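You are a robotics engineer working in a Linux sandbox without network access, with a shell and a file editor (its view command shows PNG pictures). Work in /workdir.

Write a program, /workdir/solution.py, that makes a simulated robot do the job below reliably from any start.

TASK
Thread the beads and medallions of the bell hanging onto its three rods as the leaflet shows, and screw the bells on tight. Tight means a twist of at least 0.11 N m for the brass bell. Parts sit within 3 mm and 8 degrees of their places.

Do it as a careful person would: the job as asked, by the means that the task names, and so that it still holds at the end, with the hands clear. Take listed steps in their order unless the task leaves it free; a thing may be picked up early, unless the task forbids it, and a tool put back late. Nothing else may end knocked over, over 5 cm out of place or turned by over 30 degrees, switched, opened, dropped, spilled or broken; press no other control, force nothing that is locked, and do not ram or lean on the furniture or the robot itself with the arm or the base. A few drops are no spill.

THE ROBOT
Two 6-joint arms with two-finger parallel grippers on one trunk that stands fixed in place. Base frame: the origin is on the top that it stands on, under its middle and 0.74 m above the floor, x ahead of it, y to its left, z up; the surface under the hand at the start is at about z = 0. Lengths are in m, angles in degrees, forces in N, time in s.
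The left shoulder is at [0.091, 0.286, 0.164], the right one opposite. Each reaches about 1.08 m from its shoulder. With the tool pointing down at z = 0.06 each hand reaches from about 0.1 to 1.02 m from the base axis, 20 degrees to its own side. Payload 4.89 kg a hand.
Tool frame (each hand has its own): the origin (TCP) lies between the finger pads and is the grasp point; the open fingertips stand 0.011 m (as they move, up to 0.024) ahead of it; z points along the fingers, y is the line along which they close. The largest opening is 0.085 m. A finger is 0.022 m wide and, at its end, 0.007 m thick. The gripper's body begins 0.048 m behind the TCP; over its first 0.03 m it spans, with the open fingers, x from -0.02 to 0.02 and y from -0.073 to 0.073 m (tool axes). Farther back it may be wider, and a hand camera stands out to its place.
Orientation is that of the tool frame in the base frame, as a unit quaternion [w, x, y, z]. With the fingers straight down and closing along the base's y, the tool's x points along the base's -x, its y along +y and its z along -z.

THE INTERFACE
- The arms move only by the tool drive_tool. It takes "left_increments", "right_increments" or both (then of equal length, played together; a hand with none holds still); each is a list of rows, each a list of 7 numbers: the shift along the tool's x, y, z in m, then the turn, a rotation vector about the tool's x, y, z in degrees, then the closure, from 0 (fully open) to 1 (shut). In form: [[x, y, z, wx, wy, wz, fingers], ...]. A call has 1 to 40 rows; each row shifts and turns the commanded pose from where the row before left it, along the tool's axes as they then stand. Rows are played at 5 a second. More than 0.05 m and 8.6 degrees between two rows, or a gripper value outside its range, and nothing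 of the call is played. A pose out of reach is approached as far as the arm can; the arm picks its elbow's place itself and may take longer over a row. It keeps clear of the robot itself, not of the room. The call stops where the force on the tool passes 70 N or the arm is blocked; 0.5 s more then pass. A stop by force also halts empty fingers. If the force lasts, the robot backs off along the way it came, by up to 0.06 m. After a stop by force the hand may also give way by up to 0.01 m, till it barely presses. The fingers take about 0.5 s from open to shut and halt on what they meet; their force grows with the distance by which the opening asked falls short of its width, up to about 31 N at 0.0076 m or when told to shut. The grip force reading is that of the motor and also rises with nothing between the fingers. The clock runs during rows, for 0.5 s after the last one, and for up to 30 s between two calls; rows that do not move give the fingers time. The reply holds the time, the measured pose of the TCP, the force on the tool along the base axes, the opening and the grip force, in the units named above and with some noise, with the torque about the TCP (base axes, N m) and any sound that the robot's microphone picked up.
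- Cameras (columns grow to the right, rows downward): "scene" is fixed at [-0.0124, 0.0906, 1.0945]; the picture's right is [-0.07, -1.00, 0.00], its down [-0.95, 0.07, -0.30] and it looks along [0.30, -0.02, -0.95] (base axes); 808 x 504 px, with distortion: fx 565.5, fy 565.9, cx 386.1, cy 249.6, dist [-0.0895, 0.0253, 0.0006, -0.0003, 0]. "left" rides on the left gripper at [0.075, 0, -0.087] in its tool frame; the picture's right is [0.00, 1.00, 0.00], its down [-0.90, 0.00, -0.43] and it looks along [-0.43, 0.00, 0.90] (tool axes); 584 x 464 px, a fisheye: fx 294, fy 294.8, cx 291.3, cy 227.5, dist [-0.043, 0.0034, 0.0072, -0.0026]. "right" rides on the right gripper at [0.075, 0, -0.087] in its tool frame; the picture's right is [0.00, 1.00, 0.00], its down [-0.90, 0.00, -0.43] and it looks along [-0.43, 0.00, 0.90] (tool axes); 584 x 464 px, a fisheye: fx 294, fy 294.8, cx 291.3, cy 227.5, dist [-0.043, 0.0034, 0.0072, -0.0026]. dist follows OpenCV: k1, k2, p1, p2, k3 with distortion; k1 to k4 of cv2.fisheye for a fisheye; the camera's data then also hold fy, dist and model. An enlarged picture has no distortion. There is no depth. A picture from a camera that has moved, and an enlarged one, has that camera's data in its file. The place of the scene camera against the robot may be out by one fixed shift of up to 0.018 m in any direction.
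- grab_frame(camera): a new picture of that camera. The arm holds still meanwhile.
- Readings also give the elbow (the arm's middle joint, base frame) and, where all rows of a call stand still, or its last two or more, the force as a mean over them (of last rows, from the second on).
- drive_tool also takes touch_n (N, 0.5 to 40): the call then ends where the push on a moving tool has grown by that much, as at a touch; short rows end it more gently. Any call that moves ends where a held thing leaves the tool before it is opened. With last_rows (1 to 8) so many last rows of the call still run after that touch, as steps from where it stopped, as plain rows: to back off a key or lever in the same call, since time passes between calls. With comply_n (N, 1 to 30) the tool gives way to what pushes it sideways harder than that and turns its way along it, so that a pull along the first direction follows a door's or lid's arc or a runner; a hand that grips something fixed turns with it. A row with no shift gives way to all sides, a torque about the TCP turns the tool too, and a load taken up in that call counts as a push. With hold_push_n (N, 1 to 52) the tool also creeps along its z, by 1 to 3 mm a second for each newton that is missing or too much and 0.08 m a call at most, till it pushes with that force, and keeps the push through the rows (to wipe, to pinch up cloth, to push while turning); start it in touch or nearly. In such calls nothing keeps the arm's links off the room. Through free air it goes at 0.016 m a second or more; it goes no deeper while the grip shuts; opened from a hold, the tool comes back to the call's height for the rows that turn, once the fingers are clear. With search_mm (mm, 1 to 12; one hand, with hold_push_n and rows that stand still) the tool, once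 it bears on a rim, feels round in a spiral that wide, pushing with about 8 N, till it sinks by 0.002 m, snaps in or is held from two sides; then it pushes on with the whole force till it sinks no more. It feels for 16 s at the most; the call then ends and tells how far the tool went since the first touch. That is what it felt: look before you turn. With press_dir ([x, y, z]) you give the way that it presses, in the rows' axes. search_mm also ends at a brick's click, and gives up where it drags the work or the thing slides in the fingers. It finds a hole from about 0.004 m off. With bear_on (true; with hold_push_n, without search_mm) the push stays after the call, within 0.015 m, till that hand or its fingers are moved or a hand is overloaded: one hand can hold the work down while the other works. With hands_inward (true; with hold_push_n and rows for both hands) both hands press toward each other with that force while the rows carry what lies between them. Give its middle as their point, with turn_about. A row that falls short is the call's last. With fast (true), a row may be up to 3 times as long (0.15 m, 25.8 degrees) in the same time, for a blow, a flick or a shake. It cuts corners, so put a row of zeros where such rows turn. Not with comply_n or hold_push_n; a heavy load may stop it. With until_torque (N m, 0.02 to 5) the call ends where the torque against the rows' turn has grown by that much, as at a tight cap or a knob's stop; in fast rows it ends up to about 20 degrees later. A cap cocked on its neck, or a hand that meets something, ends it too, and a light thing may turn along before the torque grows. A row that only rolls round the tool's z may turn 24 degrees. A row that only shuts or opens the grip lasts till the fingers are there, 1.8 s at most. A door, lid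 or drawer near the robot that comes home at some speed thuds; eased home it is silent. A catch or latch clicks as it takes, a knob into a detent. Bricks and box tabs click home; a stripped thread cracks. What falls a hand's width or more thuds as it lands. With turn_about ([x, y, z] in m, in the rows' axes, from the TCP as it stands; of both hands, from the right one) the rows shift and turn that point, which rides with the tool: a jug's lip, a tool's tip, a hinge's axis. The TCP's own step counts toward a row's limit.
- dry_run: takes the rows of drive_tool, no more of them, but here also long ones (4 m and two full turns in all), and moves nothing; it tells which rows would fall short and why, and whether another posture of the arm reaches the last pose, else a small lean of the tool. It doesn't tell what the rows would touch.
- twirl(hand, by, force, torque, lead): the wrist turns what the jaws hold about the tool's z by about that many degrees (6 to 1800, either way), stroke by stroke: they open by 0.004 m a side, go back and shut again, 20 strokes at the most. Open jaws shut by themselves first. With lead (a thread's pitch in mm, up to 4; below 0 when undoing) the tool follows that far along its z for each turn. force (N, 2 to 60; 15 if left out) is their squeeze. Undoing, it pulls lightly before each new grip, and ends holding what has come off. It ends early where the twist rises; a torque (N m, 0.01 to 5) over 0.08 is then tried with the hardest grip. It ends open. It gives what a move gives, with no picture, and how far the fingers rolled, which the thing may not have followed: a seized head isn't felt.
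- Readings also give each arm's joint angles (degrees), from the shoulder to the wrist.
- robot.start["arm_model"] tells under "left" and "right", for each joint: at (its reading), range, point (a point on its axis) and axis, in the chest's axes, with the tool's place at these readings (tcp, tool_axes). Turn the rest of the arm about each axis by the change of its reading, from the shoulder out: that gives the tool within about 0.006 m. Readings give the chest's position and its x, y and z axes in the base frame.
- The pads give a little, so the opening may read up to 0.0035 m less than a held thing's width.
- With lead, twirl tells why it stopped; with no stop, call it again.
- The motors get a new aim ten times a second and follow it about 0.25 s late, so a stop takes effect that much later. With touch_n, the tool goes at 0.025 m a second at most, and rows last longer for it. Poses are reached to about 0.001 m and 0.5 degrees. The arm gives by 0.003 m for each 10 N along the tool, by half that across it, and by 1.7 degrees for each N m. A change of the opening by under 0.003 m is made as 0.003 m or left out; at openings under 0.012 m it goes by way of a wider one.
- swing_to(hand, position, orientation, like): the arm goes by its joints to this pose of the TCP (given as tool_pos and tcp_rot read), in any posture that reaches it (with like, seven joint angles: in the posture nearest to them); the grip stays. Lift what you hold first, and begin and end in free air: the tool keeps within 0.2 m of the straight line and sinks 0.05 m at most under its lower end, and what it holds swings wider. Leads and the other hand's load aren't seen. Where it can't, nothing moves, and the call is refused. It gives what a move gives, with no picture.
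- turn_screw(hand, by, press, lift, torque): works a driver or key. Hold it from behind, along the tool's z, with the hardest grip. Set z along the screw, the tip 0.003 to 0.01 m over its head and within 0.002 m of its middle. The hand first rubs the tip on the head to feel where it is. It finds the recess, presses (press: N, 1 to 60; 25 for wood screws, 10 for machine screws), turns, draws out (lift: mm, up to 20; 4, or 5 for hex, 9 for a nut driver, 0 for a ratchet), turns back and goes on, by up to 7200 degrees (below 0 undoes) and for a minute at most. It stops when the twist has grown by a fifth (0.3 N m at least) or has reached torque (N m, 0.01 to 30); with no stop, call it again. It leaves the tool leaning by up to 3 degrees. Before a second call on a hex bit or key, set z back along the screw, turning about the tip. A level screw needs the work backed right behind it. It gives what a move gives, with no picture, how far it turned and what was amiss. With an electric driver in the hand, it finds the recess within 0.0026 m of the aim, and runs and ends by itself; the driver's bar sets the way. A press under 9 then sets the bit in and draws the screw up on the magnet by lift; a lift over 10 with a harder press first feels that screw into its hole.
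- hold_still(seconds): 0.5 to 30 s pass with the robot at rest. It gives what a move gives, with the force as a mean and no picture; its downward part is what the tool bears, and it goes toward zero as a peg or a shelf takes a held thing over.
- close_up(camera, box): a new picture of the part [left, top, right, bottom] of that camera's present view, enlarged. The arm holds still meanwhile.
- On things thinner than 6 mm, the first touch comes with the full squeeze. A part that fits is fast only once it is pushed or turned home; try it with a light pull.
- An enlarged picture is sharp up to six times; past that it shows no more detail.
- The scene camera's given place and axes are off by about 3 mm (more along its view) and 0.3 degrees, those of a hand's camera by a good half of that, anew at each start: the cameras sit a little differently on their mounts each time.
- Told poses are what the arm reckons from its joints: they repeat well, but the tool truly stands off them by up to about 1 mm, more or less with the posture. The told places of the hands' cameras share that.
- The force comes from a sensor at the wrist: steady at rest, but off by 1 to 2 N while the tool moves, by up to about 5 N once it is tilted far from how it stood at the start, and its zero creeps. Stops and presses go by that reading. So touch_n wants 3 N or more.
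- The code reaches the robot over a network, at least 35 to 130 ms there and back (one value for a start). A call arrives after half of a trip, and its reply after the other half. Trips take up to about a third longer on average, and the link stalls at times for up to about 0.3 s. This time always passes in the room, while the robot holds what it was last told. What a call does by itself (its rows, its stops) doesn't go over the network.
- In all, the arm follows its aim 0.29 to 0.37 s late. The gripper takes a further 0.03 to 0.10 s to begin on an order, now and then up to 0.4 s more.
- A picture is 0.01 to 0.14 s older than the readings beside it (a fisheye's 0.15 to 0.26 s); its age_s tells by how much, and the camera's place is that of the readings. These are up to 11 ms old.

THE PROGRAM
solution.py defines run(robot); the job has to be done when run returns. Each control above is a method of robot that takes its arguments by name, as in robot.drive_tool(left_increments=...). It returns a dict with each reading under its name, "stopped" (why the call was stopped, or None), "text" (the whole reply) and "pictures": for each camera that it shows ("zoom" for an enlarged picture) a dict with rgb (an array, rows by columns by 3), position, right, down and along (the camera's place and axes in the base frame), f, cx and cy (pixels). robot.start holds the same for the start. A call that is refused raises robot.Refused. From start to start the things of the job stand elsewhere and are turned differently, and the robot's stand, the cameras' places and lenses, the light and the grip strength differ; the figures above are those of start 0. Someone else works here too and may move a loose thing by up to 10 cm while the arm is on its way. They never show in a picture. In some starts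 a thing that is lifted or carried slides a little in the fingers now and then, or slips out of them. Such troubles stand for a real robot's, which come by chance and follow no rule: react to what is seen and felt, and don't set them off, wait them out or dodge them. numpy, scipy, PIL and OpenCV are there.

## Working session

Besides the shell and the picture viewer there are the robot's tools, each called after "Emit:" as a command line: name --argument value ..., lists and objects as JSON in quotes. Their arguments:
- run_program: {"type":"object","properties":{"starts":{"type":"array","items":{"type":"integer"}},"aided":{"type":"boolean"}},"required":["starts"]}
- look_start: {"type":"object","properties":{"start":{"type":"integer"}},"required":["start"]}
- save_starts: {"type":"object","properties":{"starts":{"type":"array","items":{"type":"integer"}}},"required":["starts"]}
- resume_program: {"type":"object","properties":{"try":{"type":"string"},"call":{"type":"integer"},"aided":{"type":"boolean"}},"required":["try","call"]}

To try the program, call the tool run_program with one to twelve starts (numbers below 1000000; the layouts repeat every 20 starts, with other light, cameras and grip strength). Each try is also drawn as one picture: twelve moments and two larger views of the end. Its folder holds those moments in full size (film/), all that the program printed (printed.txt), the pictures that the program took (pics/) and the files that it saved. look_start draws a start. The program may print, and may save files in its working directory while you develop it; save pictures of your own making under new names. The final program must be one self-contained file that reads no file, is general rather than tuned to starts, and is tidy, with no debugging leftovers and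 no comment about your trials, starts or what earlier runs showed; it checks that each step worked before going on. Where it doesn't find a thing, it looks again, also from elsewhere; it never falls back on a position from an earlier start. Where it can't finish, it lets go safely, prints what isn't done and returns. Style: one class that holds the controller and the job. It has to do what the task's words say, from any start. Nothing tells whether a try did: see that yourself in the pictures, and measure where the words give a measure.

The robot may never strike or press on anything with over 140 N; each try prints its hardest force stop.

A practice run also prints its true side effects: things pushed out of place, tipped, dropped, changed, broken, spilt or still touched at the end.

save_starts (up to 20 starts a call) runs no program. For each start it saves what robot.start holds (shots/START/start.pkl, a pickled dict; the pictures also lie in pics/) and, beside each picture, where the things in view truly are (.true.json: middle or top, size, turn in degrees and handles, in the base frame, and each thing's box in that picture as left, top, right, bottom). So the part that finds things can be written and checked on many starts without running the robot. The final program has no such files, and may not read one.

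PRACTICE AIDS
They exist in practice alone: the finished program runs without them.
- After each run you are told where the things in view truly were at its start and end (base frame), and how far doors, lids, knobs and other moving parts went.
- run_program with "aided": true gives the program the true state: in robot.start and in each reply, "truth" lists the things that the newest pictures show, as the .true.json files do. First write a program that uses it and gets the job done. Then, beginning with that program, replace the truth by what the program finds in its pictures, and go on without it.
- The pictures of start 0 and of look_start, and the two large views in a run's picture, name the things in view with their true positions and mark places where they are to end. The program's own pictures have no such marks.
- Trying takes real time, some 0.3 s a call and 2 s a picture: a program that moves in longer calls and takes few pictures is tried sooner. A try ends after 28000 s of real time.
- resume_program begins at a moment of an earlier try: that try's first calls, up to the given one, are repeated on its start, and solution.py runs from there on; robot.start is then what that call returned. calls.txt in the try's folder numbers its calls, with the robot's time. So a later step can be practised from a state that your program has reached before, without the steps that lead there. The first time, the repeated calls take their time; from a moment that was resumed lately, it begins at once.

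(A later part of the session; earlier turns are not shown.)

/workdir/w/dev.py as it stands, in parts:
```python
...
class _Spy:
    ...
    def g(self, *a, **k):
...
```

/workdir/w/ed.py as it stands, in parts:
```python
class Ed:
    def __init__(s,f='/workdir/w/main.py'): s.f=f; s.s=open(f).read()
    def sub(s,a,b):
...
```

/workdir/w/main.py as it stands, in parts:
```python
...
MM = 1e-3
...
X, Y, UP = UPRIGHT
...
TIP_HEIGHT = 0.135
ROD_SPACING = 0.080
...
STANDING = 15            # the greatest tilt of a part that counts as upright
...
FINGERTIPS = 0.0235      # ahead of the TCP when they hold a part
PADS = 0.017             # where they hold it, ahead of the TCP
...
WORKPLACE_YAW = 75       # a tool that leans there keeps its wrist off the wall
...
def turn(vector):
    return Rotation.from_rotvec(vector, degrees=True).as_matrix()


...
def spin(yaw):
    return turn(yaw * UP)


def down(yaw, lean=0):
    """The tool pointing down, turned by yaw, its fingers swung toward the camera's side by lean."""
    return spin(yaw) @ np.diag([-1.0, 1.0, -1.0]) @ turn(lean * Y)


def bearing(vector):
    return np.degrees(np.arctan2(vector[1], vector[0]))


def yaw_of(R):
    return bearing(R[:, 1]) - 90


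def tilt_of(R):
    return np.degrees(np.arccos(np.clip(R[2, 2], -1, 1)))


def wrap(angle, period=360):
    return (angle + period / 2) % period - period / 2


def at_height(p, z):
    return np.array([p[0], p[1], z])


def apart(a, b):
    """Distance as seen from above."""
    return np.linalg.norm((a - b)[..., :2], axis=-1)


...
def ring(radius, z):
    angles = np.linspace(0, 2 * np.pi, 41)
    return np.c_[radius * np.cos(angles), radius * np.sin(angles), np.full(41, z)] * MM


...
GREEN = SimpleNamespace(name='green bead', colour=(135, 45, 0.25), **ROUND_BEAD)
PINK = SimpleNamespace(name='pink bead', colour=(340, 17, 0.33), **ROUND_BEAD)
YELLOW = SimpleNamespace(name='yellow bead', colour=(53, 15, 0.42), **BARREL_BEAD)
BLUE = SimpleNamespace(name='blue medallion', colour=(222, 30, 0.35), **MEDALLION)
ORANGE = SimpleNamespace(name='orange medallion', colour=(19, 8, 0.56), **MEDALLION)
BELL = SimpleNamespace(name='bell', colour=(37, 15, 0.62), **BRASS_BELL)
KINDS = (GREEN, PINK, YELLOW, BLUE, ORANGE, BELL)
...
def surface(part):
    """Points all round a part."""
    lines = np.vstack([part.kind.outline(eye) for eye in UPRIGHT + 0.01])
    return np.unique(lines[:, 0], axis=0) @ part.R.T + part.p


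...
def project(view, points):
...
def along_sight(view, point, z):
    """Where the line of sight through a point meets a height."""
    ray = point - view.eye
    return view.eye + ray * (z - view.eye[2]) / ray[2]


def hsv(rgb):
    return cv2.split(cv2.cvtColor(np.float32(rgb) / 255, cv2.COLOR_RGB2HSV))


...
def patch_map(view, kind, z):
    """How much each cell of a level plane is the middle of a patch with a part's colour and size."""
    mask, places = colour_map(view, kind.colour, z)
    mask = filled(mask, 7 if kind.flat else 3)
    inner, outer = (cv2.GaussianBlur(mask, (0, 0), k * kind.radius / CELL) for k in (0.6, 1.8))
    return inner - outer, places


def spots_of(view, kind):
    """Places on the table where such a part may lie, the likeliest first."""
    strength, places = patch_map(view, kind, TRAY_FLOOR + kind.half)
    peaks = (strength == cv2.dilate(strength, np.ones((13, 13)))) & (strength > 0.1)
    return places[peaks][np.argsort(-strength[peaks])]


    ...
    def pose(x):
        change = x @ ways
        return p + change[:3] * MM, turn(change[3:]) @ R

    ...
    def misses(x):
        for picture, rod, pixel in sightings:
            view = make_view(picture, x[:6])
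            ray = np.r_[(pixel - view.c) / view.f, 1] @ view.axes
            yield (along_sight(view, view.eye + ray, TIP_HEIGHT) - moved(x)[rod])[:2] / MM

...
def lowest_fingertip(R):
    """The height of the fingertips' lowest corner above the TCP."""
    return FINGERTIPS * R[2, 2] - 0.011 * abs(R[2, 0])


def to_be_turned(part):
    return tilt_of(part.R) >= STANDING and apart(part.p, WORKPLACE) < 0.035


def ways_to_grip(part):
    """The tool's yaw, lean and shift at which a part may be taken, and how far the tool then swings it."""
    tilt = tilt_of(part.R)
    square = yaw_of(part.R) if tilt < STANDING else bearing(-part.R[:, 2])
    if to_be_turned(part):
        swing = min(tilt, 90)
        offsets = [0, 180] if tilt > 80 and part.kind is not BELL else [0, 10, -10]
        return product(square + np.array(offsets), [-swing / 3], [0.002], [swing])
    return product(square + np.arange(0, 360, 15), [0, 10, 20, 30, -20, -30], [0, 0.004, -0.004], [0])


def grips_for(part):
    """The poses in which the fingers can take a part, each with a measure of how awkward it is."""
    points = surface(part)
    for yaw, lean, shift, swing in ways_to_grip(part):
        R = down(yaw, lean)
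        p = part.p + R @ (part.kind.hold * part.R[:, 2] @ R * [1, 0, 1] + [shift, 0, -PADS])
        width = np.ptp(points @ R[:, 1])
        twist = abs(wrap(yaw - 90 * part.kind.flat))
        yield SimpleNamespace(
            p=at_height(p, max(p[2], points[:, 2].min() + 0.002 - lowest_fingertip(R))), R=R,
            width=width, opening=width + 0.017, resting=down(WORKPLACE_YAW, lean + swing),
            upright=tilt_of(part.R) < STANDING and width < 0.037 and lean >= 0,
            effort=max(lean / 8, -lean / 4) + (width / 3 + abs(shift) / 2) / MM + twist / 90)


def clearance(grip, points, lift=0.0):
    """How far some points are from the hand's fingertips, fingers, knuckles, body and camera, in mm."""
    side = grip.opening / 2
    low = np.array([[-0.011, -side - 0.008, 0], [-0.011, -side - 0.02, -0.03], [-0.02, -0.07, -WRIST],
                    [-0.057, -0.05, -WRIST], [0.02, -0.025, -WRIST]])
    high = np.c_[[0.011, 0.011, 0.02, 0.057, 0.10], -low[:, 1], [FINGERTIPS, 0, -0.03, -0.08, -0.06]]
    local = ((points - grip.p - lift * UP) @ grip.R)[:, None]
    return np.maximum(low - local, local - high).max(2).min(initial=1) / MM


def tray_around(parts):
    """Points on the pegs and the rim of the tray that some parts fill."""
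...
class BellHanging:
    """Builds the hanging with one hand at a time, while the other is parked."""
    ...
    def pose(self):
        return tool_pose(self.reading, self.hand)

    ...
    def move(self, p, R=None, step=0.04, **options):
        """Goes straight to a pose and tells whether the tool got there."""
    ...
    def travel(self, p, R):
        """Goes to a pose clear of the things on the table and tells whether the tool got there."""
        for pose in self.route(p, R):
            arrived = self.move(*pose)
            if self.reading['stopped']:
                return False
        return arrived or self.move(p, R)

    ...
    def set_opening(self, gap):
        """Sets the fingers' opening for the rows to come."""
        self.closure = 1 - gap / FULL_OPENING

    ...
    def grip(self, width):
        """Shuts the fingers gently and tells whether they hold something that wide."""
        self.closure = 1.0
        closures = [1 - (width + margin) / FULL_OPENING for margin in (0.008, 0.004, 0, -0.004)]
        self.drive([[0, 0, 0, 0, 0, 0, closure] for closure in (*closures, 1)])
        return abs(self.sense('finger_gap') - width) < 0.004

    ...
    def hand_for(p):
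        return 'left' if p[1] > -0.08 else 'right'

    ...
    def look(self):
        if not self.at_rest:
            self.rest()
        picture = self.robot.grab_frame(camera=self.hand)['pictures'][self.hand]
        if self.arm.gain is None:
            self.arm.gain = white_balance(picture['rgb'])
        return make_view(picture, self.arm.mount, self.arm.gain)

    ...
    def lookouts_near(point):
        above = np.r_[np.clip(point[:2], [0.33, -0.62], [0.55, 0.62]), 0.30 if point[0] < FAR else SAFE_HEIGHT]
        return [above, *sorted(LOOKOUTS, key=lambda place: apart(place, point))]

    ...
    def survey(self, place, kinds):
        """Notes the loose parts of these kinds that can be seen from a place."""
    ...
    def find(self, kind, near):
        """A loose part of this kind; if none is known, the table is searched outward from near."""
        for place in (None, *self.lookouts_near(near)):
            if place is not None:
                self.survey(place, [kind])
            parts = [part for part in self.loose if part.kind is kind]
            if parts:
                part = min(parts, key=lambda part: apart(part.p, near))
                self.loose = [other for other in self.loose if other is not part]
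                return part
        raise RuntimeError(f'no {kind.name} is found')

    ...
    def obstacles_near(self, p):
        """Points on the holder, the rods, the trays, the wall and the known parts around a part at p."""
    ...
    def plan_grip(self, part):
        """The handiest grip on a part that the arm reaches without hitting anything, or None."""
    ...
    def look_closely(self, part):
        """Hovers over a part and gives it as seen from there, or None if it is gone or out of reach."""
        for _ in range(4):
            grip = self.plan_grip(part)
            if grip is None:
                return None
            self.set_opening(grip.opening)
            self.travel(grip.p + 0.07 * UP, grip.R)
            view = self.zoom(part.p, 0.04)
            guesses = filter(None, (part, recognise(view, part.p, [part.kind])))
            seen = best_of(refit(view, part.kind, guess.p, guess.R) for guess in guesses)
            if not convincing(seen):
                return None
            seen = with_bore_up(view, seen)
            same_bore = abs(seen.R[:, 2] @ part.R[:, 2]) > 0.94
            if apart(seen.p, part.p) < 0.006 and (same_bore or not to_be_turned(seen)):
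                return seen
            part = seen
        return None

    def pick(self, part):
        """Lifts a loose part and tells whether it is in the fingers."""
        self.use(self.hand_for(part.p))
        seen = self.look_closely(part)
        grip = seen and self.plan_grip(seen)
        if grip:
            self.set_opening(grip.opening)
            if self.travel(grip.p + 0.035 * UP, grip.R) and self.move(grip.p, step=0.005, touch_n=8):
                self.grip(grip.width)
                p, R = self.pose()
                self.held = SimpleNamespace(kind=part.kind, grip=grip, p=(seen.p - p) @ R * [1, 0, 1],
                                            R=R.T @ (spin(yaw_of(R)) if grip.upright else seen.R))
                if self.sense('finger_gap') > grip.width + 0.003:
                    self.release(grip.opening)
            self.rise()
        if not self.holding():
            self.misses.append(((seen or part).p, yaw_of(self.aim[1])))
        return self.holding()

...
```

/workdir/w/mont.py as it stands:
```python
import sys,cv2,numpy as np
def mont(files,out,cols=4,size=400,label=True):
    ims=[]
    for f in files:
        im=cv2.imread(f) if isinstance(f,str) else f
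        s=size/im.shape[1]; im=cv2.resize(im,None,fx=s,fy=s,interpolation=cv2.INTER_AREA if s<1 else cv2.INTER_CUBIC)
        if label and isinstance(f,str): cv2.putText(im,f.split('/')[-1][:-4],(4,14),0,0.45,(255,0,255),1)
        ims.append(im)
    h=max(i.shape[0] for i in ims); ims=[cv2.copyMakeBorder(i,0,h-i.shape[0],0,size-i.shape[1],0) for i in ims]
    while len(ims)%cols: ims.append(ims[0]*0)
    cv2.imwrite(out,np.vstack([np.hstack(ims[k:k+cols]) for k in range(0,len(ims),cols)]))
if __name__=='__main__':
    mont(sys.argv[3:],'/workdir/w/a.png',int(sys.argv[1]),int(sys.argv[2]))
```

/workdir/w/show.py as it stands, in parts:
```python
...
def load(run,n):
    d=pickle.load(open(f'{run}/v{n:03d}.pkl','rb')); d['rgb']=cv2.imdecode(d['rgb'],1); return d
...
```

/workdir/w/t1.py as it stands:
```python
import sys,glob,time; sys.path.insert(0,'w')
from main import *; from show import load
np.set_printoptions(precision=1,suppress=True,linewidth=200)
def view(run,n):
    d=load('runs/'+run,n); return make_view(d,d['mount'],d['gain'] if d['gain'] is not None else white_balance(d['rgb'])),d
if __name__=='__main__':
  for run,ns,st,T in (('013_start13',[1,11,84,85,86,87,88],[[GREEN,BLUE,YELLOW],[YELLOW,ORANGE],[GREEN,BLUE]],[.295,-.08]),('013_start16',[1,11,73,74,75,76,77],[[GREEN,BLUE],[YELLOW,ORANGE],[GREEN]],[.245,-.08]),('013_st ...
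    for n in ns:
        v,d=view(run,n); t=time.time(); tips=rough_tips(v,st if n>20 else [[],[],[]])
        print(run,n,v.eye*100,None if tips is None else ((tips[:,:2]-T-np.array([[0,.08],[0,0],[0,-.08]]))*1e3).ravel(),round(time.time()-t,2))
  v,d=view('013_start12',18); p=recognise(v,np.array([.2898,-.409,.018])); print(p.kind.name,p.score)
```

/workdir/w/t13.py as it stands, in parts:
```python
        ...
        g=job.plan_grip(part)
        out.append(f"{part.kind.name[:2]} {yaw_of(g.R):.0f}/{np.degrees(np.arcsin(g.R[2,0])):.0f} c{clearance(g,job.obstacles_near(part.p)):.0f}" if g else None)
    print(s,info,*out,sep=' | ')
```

```bash
cd /workdir; cat w/show.py; cat w/cases.py
```

```text
import sys,pickle,cv2,numpy as np; sys.path.insert(0,'/workdir/w')
from mont import mont
def load(run,n):
    d=pickle.load(open(f'{run}/v{n:03d}.pkl','rb')); d['rgb']=cv2.imdecode(d['rgb'],1); return d
if __name__=='__main__':
    cols,size=int(sys.argv[1]),int(sys.argv[2]); ims=[]
    for a in sys.argv[3:]:
        if not a[0].isdigit() or '_' in a:
            run='/workdir/runs/'+a
            try: F=pickle.load(open(run+'/fits.pkl','rb'))
            except Exception: F=[]
            continue
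        n=int(a.rstrip('r')); im=load(run,n)['rgb'][:,:,::-1].copy()
        fs=[f for f in F if f[0]==n]
        if fs and not a.endswith('r'):
            best={}
            for f in fs:
                if f[1] not in best or f[2]>=best[f[1]][2]: best[f[1]]=f
            for f in best.values():
                for u in f[3]: cv2.circle(im,tuple(np.int32(u*16)),14,(255,255,0),-1,cv2.LINE_AA,4)
            cv2.putText(im,' '.join(f'{f[2]:.2f}' for f in best.values()),(4,50),0,0.8,(255,0,255),2)
        cv2.putText(im,f"{run.split('start')[1]}:{n}",(4,22),0,0.8,(255,0,255),2); ims.append(im)
    mont(ims,'/workdir/w/a.png',cols,size)
import sys,re,glob,pickle; sys.path.insert(0,'w')
from t1 import *
KEY={'green':GREEN,'pink':PINK,'yellow':YELLOW,'blue':BLUE,'orange':ORANGE,'brass':BELL}
def nearest(v,d):
    T=[t for t in d['truth'] if t['name'].split()[0] in KEY]
    if not T: return None
    c=np.array(v.rgb.shape[1::-1])/2
    t=min(T,key=lambda t: np.linalg.norm(project(v,np.array(t['centre']))-c))
    return t if np.linalg.norm(project(v,np.array(t['centre']))-c)<90 else None
def fallen():
    out=[]
    for f in sorted(glob.glob('runs/015_start*/events.txt')):
        run=f.split('/')[1]
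        for l in open(f):
            if 'DROP' in l and 'pic' in l:
                n=int(l.split()[-1]); c=[float(x) for x in re.findall(r'-> \[(.*?)\]',l)[0].split()]
                if c[0]<0.1: continue
                out.append((run,n+1,'far',c))
                if c[0]<0.38 or c[1]>0.05: out.append((run,n+2,'near',c))
    return out
def upright(pat='runs/016_start2[0-5]'):
    out=[]
    for f in sorted(glob.glob(pat+'/log.txt')):
        run=f.split('/')[1]; mode=None
        for l in open(f):
            m=re.search(r' > (\w+)',l)
            if m: mode={'survey':'far','look_closely':'near'}.get(m[1])
            if '*** survey' in l or '*** look_closely' in l: mode=None
            m=re.search(r'close_up pic (\d+)',l)
            if m and mode: out.append((run,int(m[1]),mode,None))
    return out
```

View /workdir/w/a.png

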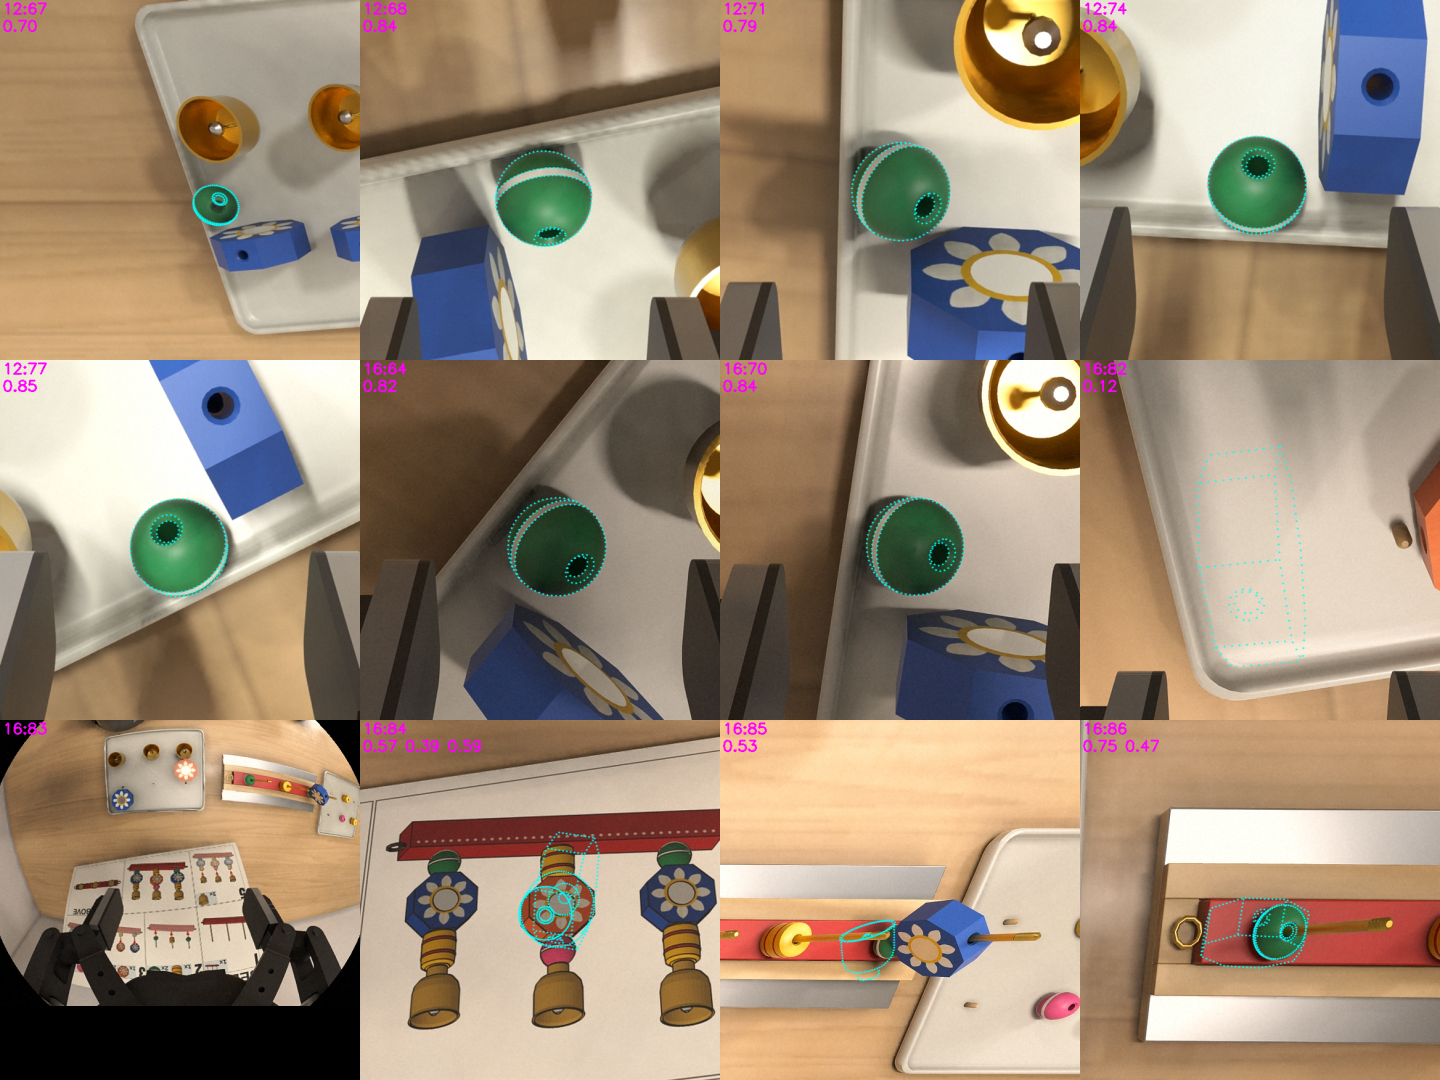

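```bash
cd /workdir; grep "grab_frame" runs/022_start16/log.txt | tail -11 | awk '{printf $4" "}'; echo; cat > w/t14.py <<'E'
import sys; sys.path.insert(0,'w')
from cases import *
import re
run='022_start16'; c=np.array([0.236,-0.282,0.021])
ns=[int(l.split()[-1]) for l in open(f'runs/{run}/log.txt') if 'grab_frame' in l][-11:]
ims=[]
for n in ns:
    v,d=view(run,n); u=project(v,c).astype(int)
    sp=spots_of(v,ORANGE); dist=apart(sp,along_sight(v,c,0.027))
    st,pl=patch_map(v,ORANGE,0.027); near=apart(pl,along_sight(v,c,0.027))<0.012
    print(n,v.eye,u,len(sp),'rank',dist.argmin(),round(dist.min(),3),'strength',st[near].max() if near.any() else None)
    if 30<u[0]<554 and 25<u[1]<430:
        crop=v.rgb[u[1]-25:u[1]+25,u[0]-25:u[0]+25]; ims.append(cv2.resize(crop[:,:,::-1],(300,300),interpolation=0))
        h,s,val=hsv(crop*v.gain); ring_=project(v,c+ring(18,0))-u+25; k=np.int32(ring_.round())
        print('   hsv',np.median(h[k[:,1],k[:,0]]),np.median(s[k[:,1],k[:,0]]),np.median(val[k[:,1],k[:,0]]))
cv2.imwrite('w/a.png',np.hstack(ims))
E
python3 w/t14.py; python3 - <<'E'
import re,glob,numpy as np
rows=[]
for f in glob.glob('/workdir/runs/0[12][0289]_start*/log.txt'):
    if not re.search('/0(18|19|20|22)_',f): continue
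    L=open(f).read().split('\n'); w=None
    for i,l in enumerate(L):
        m=re.search(r'\*\*\* plan_grip.* w([\d.]+) up(\w+)',l)
        if m: w=float(m[1]); up=m[2]; armed=False
        if w and "'touch_n': 8" in l and 'stopped' not in l:
            n=L[i+1]; g=re.search(r'gap ([\d.]+)',n); T0=re.search(r' T \[(.*?)\]',l); T=re.search(r' T \[(.*?)\]',n)
            if g: rows.append((up,round((float(g[1])-w)*1e3,1),round(float(T[1].split(',')[2])-float(T0[1].split(',')[2]),2),round(float(n.split()[0])-float(l.split()[0]),1),w,f.split('/')[3],l.split()[0]))
            w=None
for up in ('True','False'):
    R=[r for r in rows if r[0]==up]; a=np.array([r[1:4] for r in R]); print(up,len(R),np.percentile(a,[0,1,50,99,100],axis=0).T)
    for r in R:
        if abs(r[1])>1.5 or abs(r[2])>0.08 or r[3]>5: print('  ',r)
E
```

```text
83 89 96 100 105 107 110 117 121 123 124 
83 [ 0.3 -0.3  0.4] [301  82] 8 rank 5 0.012 strength 0.35785112
   hsv 18.809727 0.48803172 0.90598965
89 [ 0.3 -0.4  0.4] [349  84] 24 rank 18 0.042 strength -0.020768415
   hsv 18.42603 0.36816067 0.9135395
96 [ 0.3 -0.1  0.4] [148  94] 6 rank 0 0.002 strength 0.5904969
   hsv 21.161901 0.6588341 0.8569152
100 [ 0.5 -0.4  0.4] [338 -43] 4 rank 1 0.217 strength 0.0
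105 [ 0.5 -0.1  0.4] [168 -30] 1 rank 0 0.226 strength 0.0
107 [ 0.3 -0.6  0.4] [513 114] 5 rank 0 0.013 strength 0.6095897
   hsv 22.662922 0.48663303 0.872015
110 [ 0.5 -0.6  0.4] [490  -4] 5 rank 3 0.022 strength 0.21793517
117 [0.3 0.2 0.4] [ 29 127] 3 rank 1 0.122 strength None
121 [0.5 0.2 0.4] [51 13] 1 rank 0 0.102 strength None
True 492 [[-1.8   -1.609  0.1    0.5    0.6  ]
 [-0.03  -0.02   0.     0.02   0.04 ]
 [ 1.7    1.8    2.     6.718  7.4  ]]
   ('True', -1.7, -0.01, 2.0, 0.0313, '019_start42', '616.0')
   ('True', -1.8, 0.01, 2.2, 0.0313, '018_start7', '1043.7')
   ('True', -1.8, -0.01, 2.8, 0.0313, '018_start2', '1027.2')
   ('True', -1.6, -0.02, 2.1, 0.0313, '020_start2003', '427.4')
   ('True', -1.6, -0.03, 2.1, 0.0313, '020_start2003', '673.7')
   ('True', -1.0, 0.0, 7.4, 0.0313, '019_start38', '371.8')
   ('True', 0.1, -0.01, 6.9, 0.022, '019_start34', '101.3')
   ('True', -0.9, 0.0, 6.9, 0.0313, '019_start34', '402.7')
   ('True', -0.9, 0.0, 6.7, 0.0313, '019_start34', '527.7')
   ('True', -1.0, 0.02, 7.4, 0.0313, '022_start14', '1294.3')
   ('True', -1.0, -0.02, 6.9, 0.0313, '022_start14', '1452.5')
   ('True', -1.7, 0.0, 2.1, 0.0313, '020_start47', '524.8')
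   ('True', -1.7, 0.01, 1.9, 0.0313, '020_start47', '637.7')
False 89 [[-37.3    -11.516    0.1      2.748    3.1   ]
 [ -0.3     -0.212    0.       0.0424   0.06  ]
 [  1.7      1.7      2.1     11.712   11.8   ]]
   ('False', -8.0, 0.01, 2.2, 0.0291, '018_start7', '798.6')
   ('False', -1.8, 0.02, 2.8, 0.0313, '018_start7', '1235.7')
   ('False', 3.1, -0.2, 11.8, 0.0218, '022_start12', '265.1')
   ('False', 2.7, -0.3, 11.7, 0.0218, '022_start16', '273.7')
   ('False', -3.8, 0.0, 2.7, 0.0342, '022_start15', '794.4')
   ('False', -1.7, 0.0, 2.1, 0.0313, '018_start10', '1017.3')
   ('False', -1.3, -0.01, 6.5, 0.0312, '019_start38', '656.4')
   ('False', -6.4, 0.02, 1.8, 0.042, '018_start1', '884.5')
   ('False', -2.9, -0.01, 2.7, 0.0329, '018_start1', '917.8')
   ('False', -3.1, 0.02, 2.1, 0.0336, '018_start1', '1154.9')
   ('False', -1.6, -0.01, 1.9, 0.0313, '018_start1', '1192.0')
   ('False', -1.7, -0.01, 2.1, 0.0313, '018_start9', '883.8')
   ('False', -5.0, -0.03, 2.1, 0.0414, '018_start9', '1209.2')
   ('False', -2.2, -0.01, 2.2, 0.0313, '018_start9', '1246.0')
   ('False', -37.3, 0.03, 2.1, 0.0373, '018_start8', '824.1')
   ('False', -6.8, -0.03, 2.5, 0.0291, '018_start8', '1309.4')
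   ('False', -1.7, -0.01, 2.0, 0.0313, '022_start9', '751.3')
   ('False', -1.7, 0.01, 2.0, 0.0313, '022_start9', '999.4')
   ('False', -2.2, 0.01, 2.6, 0.0313, '022_start9', '1045.8')Traceback (most recent call last):
  File "/workdir/w/t14.py", line 11, in <module>
    print(n,v.eye,u,len(sp),'rank',dist.argmin(),round(dist.min(),3),'strength',st[near].max() if near.any() else None)
                                   ~~~~~~~~~~~^^
ValueError: attempt to get argmin of an empty sequence
```

View /workdir/w/a.png

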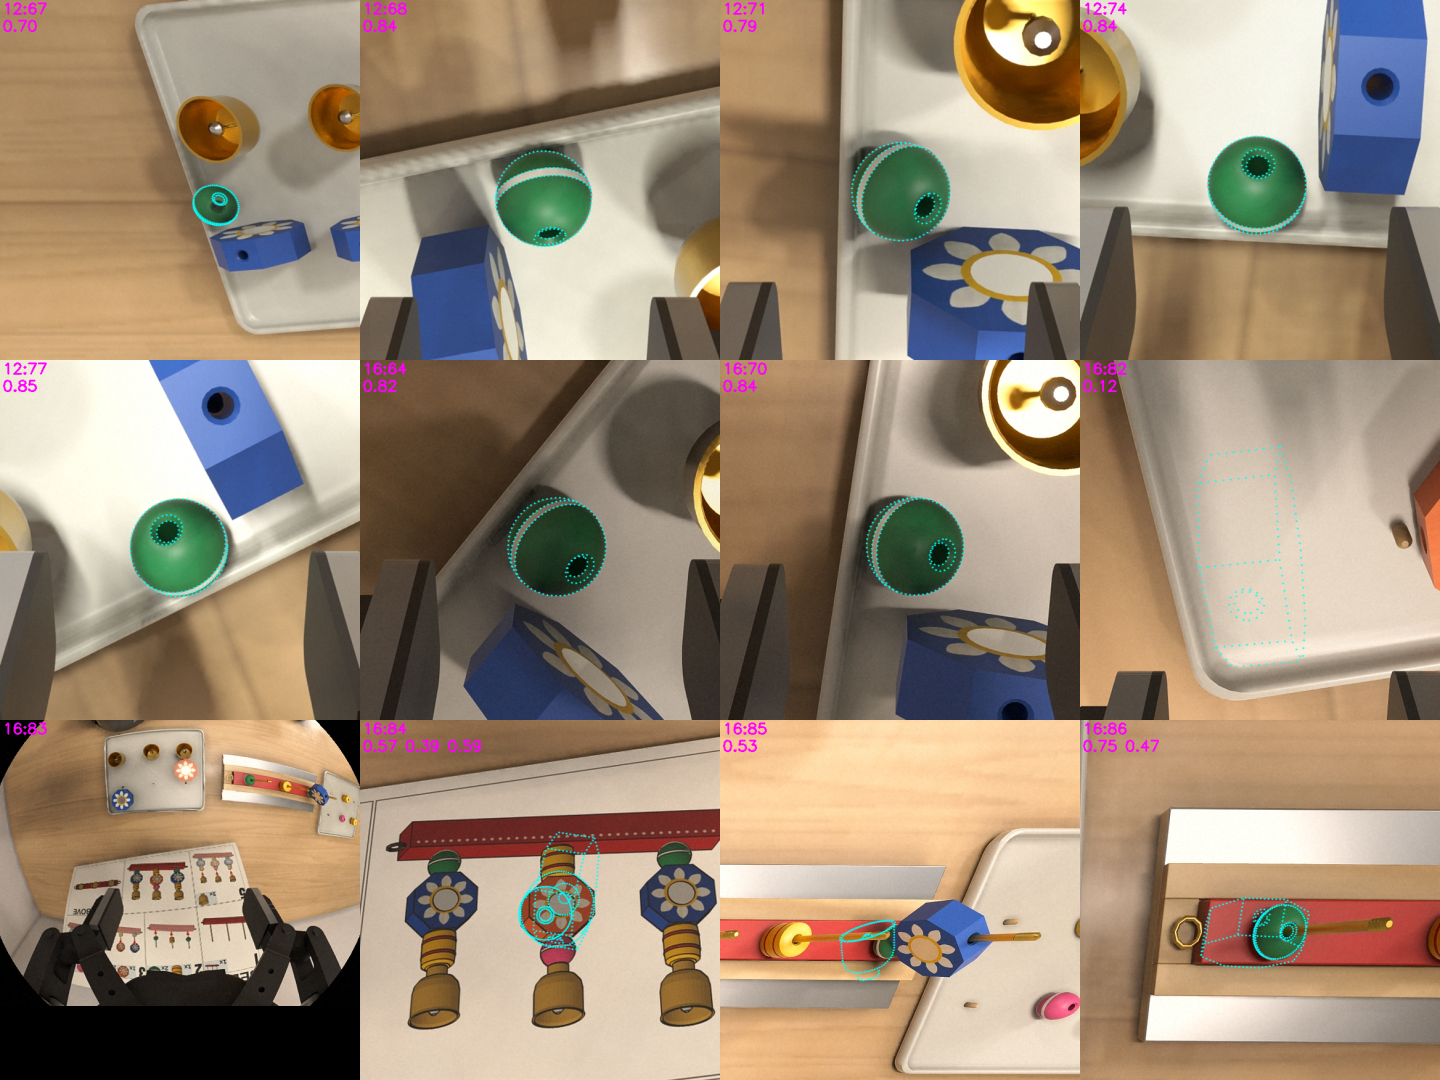

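```bash
cd /workdir; for n in 88 97 108; do echo "-- $n"; grep -A1 "  fit $n " runs/022_start16/log.txt | grep -v "^--" | paste - - | awk '{print}' | sed 's/  */ /g' | sort -t' ' -k1,1 | awk '{for(i=1;i<=NF;i++) if($i=="score") print $(i+1), $0}' | sort -r | head -3 | cut -c1-200; done; python3 w/show.py 3 420 022_start16 88 97 108
```

```text
-- 88
0.79  452.3 fit 88 bell_outline [ 0.2049 -0.417 0.0234] d [-1.4 4.7 7.4] rot [6.2 5.4 0. ] score 0.79	 452.3 bell share 0.74
0.79  452.3 fit 88 bell_outline [ 0.2048 -0.4171 0.0231] d [2.9 4.5 7.1] rot [ 9.2 -8.6 -1.9] score 0.79	 452.3 bell share 0.74
0.67  452.3 fit 88 bell_outline [ 0.2048 -0.4325 0.005 ] d [ -1.5 -3.3 -11. ] rot [ 2.1 4.8 -2.7] score 0.67	 452.3 bell share 0.9
-- 97
0.59  492.4 fit 97 bell_outline [ 0.4733 -0.386 0.0177] d [-1.1 0.4 1.7] rot [-2.7 1.7 -1.6] score 0.59	 492.4 bell share 0.05
0.59  492.4 fit 97 bell_outline [ 0.4725 -0.3849 0.0194] d [-0.4 1.5 3.4] rot [11.4 0.8 -8. ] score 0.59	 492.4 bell share 0.05
0.58  492.4 fit 97 bell_outline [ 0.4759 -0.3858 0.0165] d [-0.1 -2.4 0.5] rot [-0.6 -1.3 1.9] score 0.58	 492.4 bell share 0.07
-- 108
0.6  525.3 fit 108 bell_outline [ 0.472 -0.2973 0.0157] d [ 0.8 -0.2 -0.3] rot [ 3.7 -1.5 -2.6] score 0.6	 525.3 bell share 0.07
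0.57  525.3 fit 108 bell_outline [ 0.4761 -0.2952 0.0072] d [ 6.4 9.4 -8.8] rot [ 7.3 -2.3 -3. ] score 0.57	 525.3 bell share 0.09
0.54  525.3 fit 108 bell_outline [ 0.4751 -0.3032 0.0179] d [-2.2 -0.1 1.9] rot [-5.3 1.7 9.7] score 0.54	 525.3 bell share 0.12
```

View /workdir/w/a.png

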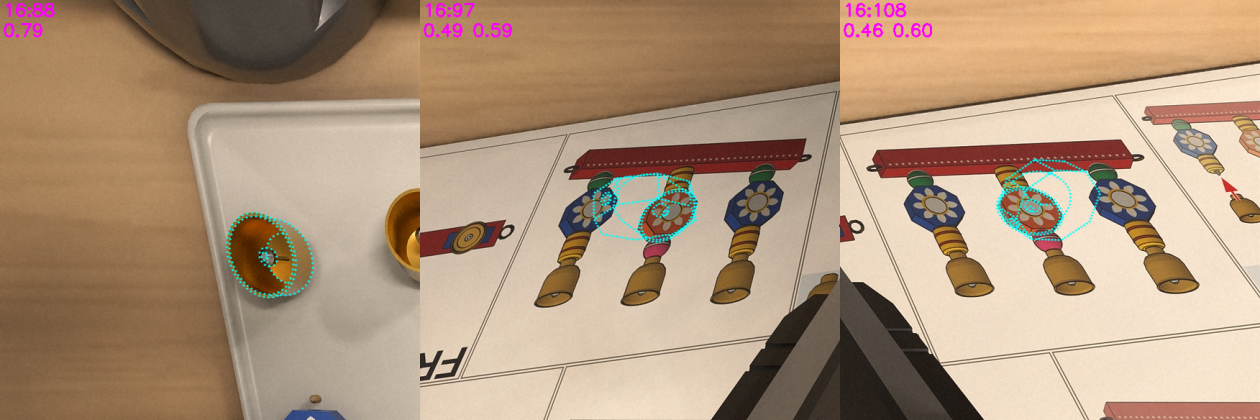

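```bash
cd /workdir; python3 - <<'E'
s=open('w/main.py').read()
def sub(old,new):
    global s
    assert s.count(old)==1,old
    s=s.replace(old,new)
a=s.index('def ways_to_grip'); b=s.index('def clearance')
s=s[:a]+'''def ways_to_grip(part):
    """The tool's yaw, lean, shift and rise at which a part may be taken, and how far the tool then swings it."""
    tilt = tilt_of(part.R)
    square = yaw_of(part.R) if tilt < STANDING else bearing(-part.R[:, 2])
    yield from product(square + np.arange(0, 360, 15), [0, 10, 20, 30, -20, -30], [0, 0.004, -0.004], [0, 0.005], [0])
    if to_be_turned(part):
        swing = min(tilt, 90)
        offsets = [0, 180] if tilt > 75 and part.kind is not BELL else [0, 10, -10]
        yield from product(square + np.array(offsets), [-swing / 3], [0.002], [0], [swing])


def grips_for(part):
    """The poses in which the fingers can take a part, each with a measure of how awkward it is."""
    points = surface(part)
    for yaw, lean, shift, rise, swing in ways_to_grip(part):
        R = down(yaw, lean)
        p = part.p + R @ (part.kind.hold * part.R[:, 2] @ R * [1, 0, 1] + [shift, 0, -PADS - rise])
        width = np.ptp(points @ R[:, 1])
        posture = max(lean / 8, -lean / 4) + abs(wrap(yaw - 90 * part.kind.flat)) / 90
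        yield SimpleNamespace(
            p=at_height(p, max(p[2], points[:, 2].min() + 0.002 - lowest_fingertip(R))), R=R,
            width=width, opening=width + 0.017, resting=down(WORKPLACE_YAW, lean + swing),
            upright=tilt_of(part.R) < STANDING and width < 0.037 and lean >= 0,
            effort=posture + (width / 3 + (abs(shift) + rise) / 2) / MM - 30 * (swing > 0))


'''+s[b:]
sub('''        """A loose part of this kind; if none is known, the table is searched outward from near."""
        for place in (None, *self.lookouts_near(near)):
            if place is not None:
                self.survey(place, [kind])
            parts = [part for part in self.loose if part.kind is kind]
            if parts:
                part = min(parts, key=lambda part: apart(part.p, near))
                self.loose = [other for other in self.loose if other is not part]
                return part
        raise''','''        """A loose part of this kind; if none is known, the table is searched outward from near, then all anew."""
        for kinds in ([kind], KINDS):
            for place in (None, *self.lookouts_near(near)):
                if place is not None:
                    self.survey(place, kinds)
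                parts = [part for part in self.loose if part.kind is kind]
                if parts:
                    part = min(parts, key=lambda part: apart(part.p, near))
                    self.loose = [other for other in self.loose if other is not part]
                    return part
            self.loose, self.misses = [], []
        raise''')
sub('''    def pick(self, part):
''','''    def straddle(self, part, grip):
        """Lowers the open fingers onto a part and tells whether they got past its middle."""
        self.set_opening(grip.opening)
        if not self.travel(grip.p + 0.035 * UP, grip.R):
            return False
        arrived = self.move(grip.p, step=0.005, touch_n=8)
        p, R = self.pose()
        return arrived or (part.p - p) @ R[:, 2] < FINGERTIPS - 0.001

    def pick(self, part):
''')
sub('''            self.set_opening(grip.opening)
            if self.travel(grip.p + 0.035 * UP, grip.R) and self.move(grip.p, step=0.005, touch_n=8):
''','''            if self.straddle(seen, grip):
''')
sub("> grip.width + 0.003:","> grip.width + 0.0015:")
open('w/main.py','w').write(s)
E
awk 'length>120{print FILENAME": "FNR}' w/main.py
cat > w/t15.py <<'E'
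import sys,pickle,time,json; sys.path.insert(0,'w')
from main import *
K={'green':GREEN,'pink':PINK,'yellow':YELLOW,'blue':BLUE,'orange':ORANGE,'brass':BELL}
def setup(s):
    class R_: pass
    R_.start=pickle.load(open(f'shots/{s}/start.pkl','rb'))
    job=BellHanging(R_()); job.reaches=lambda p,R: True
    T=json.load(open(f'shots/{s}/pics/000_scene.true.json')); T=T if isinstance(T,list) else T['things']
    bar=[t for t in T if t['name']=='hanger bar'][0]; ax=spin(bar['yaw'])[:,0]; ax=ax*np.sign(ax[1])
    job.tips=at_height(bar['centre'],TIP_HEIGHT)+np.outer([1,0,-1],ax)*ROD_SPACING
    job.loose=[SimpleNamespace(kind=K[t['name'].split()[0]],p=np.array(t['centre']),R=spin(t['yaw'])) for t in T if t['name'].split()[0] in K]
    for side in (-1,1): job.trays.append(tray_around([p for p in job.loose if side*(p.p[1]-job.tips[1][1])>0]))
    return job
def show(job,part,n=4):
    job.misses=[]; job.hand=job.hand_for(part.p)
    for _ in range(n):
        t=time.time(); g=job.plan_grip(part)
        if g is None: print('   None'); return
        print(f"   yaw {yaw_of(g.R):4.0f} lean {np.degrees(np.arcsin(g.R[2,0])):3.0f} rest {np.degrees(np.arcsin(g.resting[2,0])):3.0f} w {g.width*1e3:.0f} local {np.round((part.p-g.p)@g.R*1e3,1)} clr {clearance(g,job.obstacles_near(part.p)):5.1f} {time.time()-t:.1f}s")
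        job.misses.append((part.p,yaw_of(g.R)))
def lying(kind,p,tilt,bear): return SimpleNamespace(kind=kind,p=np.array(p),R=spin(bear)@turn(tilt*Y))
print(12); show(setup(12),lying(GREEN,[.3328,-.4297,.0165],35,96))
print(16); show(setup(16),lying(GREEN,[.2462,-.4392,.0165],35,86))
j=setup(19)
for k,t,b in ((GREEN,79,0),(GREEN,70,0),(BELL,100,0),(BELL,100,90),(YELLOW,90,0),(GREEN,35,0)): print(k.name,t,b); show(j,lying(k,[.47,.17,.011+.005*(k is BELL)],t,b),1)
E
python3 w/t15.py; sed -i 's/c{clearance(g,job.obstacles_near(part.p)):.0f}"/c{clearance(g,job.obstacles_near(part.p)):.0f} d{(part.p+part.kind.hold*UP-g.p)@g.R[:,2]*1e3:.0f}"/' w/t13.py; python3 w/t13.py | grep -o " d[0-9]*" | sort | uniq -c
```

```text
12
   yaw   21 lean   0 rest   0 w 21 local [ 0.  0. 22.] clr   1.0 0.3s
   yaw   21 lean   0 rest   0 w 21 local [ 0.  0. 22.] clr   1.0 0.3s
   yaw   51 lean   0 rest   0 w 20 local [ 0.  0. 22.] clr  -3.5 0.3s
   yaw  -84 lean   0 rest   0 w 22 local [ 0.  0. 22.] clr  -2.9 0.3s
16
   yaw   11 lean  10 rest  10 w 21 local [ 0.  0. 22.] clr  -0.1 0.2s
   yaw   11 lean  10 rest  10 w 21 local [ 0.  0. 22.] clr  -0.1 0.2s
   yaw   41 lean  20 rest  20 w 20 local [ 0. -0. 22.] clr  -3.0 0.2s
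   yaw  -19 lean  20 rest  20 w 21 local [-4.  0. 17.] clr  -5.1 0.2s
green bead 79 0
   yaw    0 lean -26 rest  53 w 22 local [-0.8  0.  19.3] clr   5.3 0.5s
green bead 70 0
   yaw    0 lean   0 rest   0 w 22 local [ 0.  0. 17.] clr  44.0 0.6s
bell 100 0
   yaw    0 lean   0 rest   0 w 31 local [ 3.9  0.  16.3] clr  48.3 0.6s
bell 100 90
   yaw  -90 lean -30 rest  60 w 31 local [-5.8  0.  18.4] clr  17.9 0.6s
yellow bead 90 0
   yaw    0 lean -30 rest  60 w 22 local [-2.2  0.  20.7] clr   0.1 0.6s
green bead 35 0
   yaw -190 lean -12 rest  23 w 22 local [-2.  -0.  17.1] clr  32.6 0.5s
    204  d17
```

```bash
cd /workdir; ls; ls w; wc -l w/main.py; ls runs | tail -20
```

```text
__pycache__
pics
runs
shots
solution.py
start0
w
a.png
b.png
base.py
c.png
cal.pkl
cam.py
cases.py
dev.py
e1.py
e2.py
e3.py
e4.py
ed.py
explore1.py
explore2.py
h_blue.png
h_green.png
ik.py
m0.png
m1.png
m2.png
m3.png
m4.png
main.py
main_mid.py
main_v1.py
main_v2.py
mont.py
o1
o2
s_barrel.png
s_bell.png
s_medal.png
s_round.png
shapes.py
show.py
t1.py
t10.py
t11.py
t12.py
t13.py
t14.py
t15.py
t2.py
t3.py
t4.py
t5.py
t6.py
t7.py
t8.py
t9.py
t_after.py
t_bar.py
t_cal.py
t_cal2.py
t_col.py
t_find.py
t_held.py
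t_rod.py
t_shape.py
t_shape2.py
vis.py
x_drop.py
x_slip.py
1189 w/main.py
019_start43
020_start2003
020_start3002
020_start4006
020_start44
020_start45
020_start46
020_start47
020_start48
020_start49
020_start50
020_start51
022_start12
022_start13
022_start14
022_start15
022_start16
022_start19
022_start8
022_start9
```

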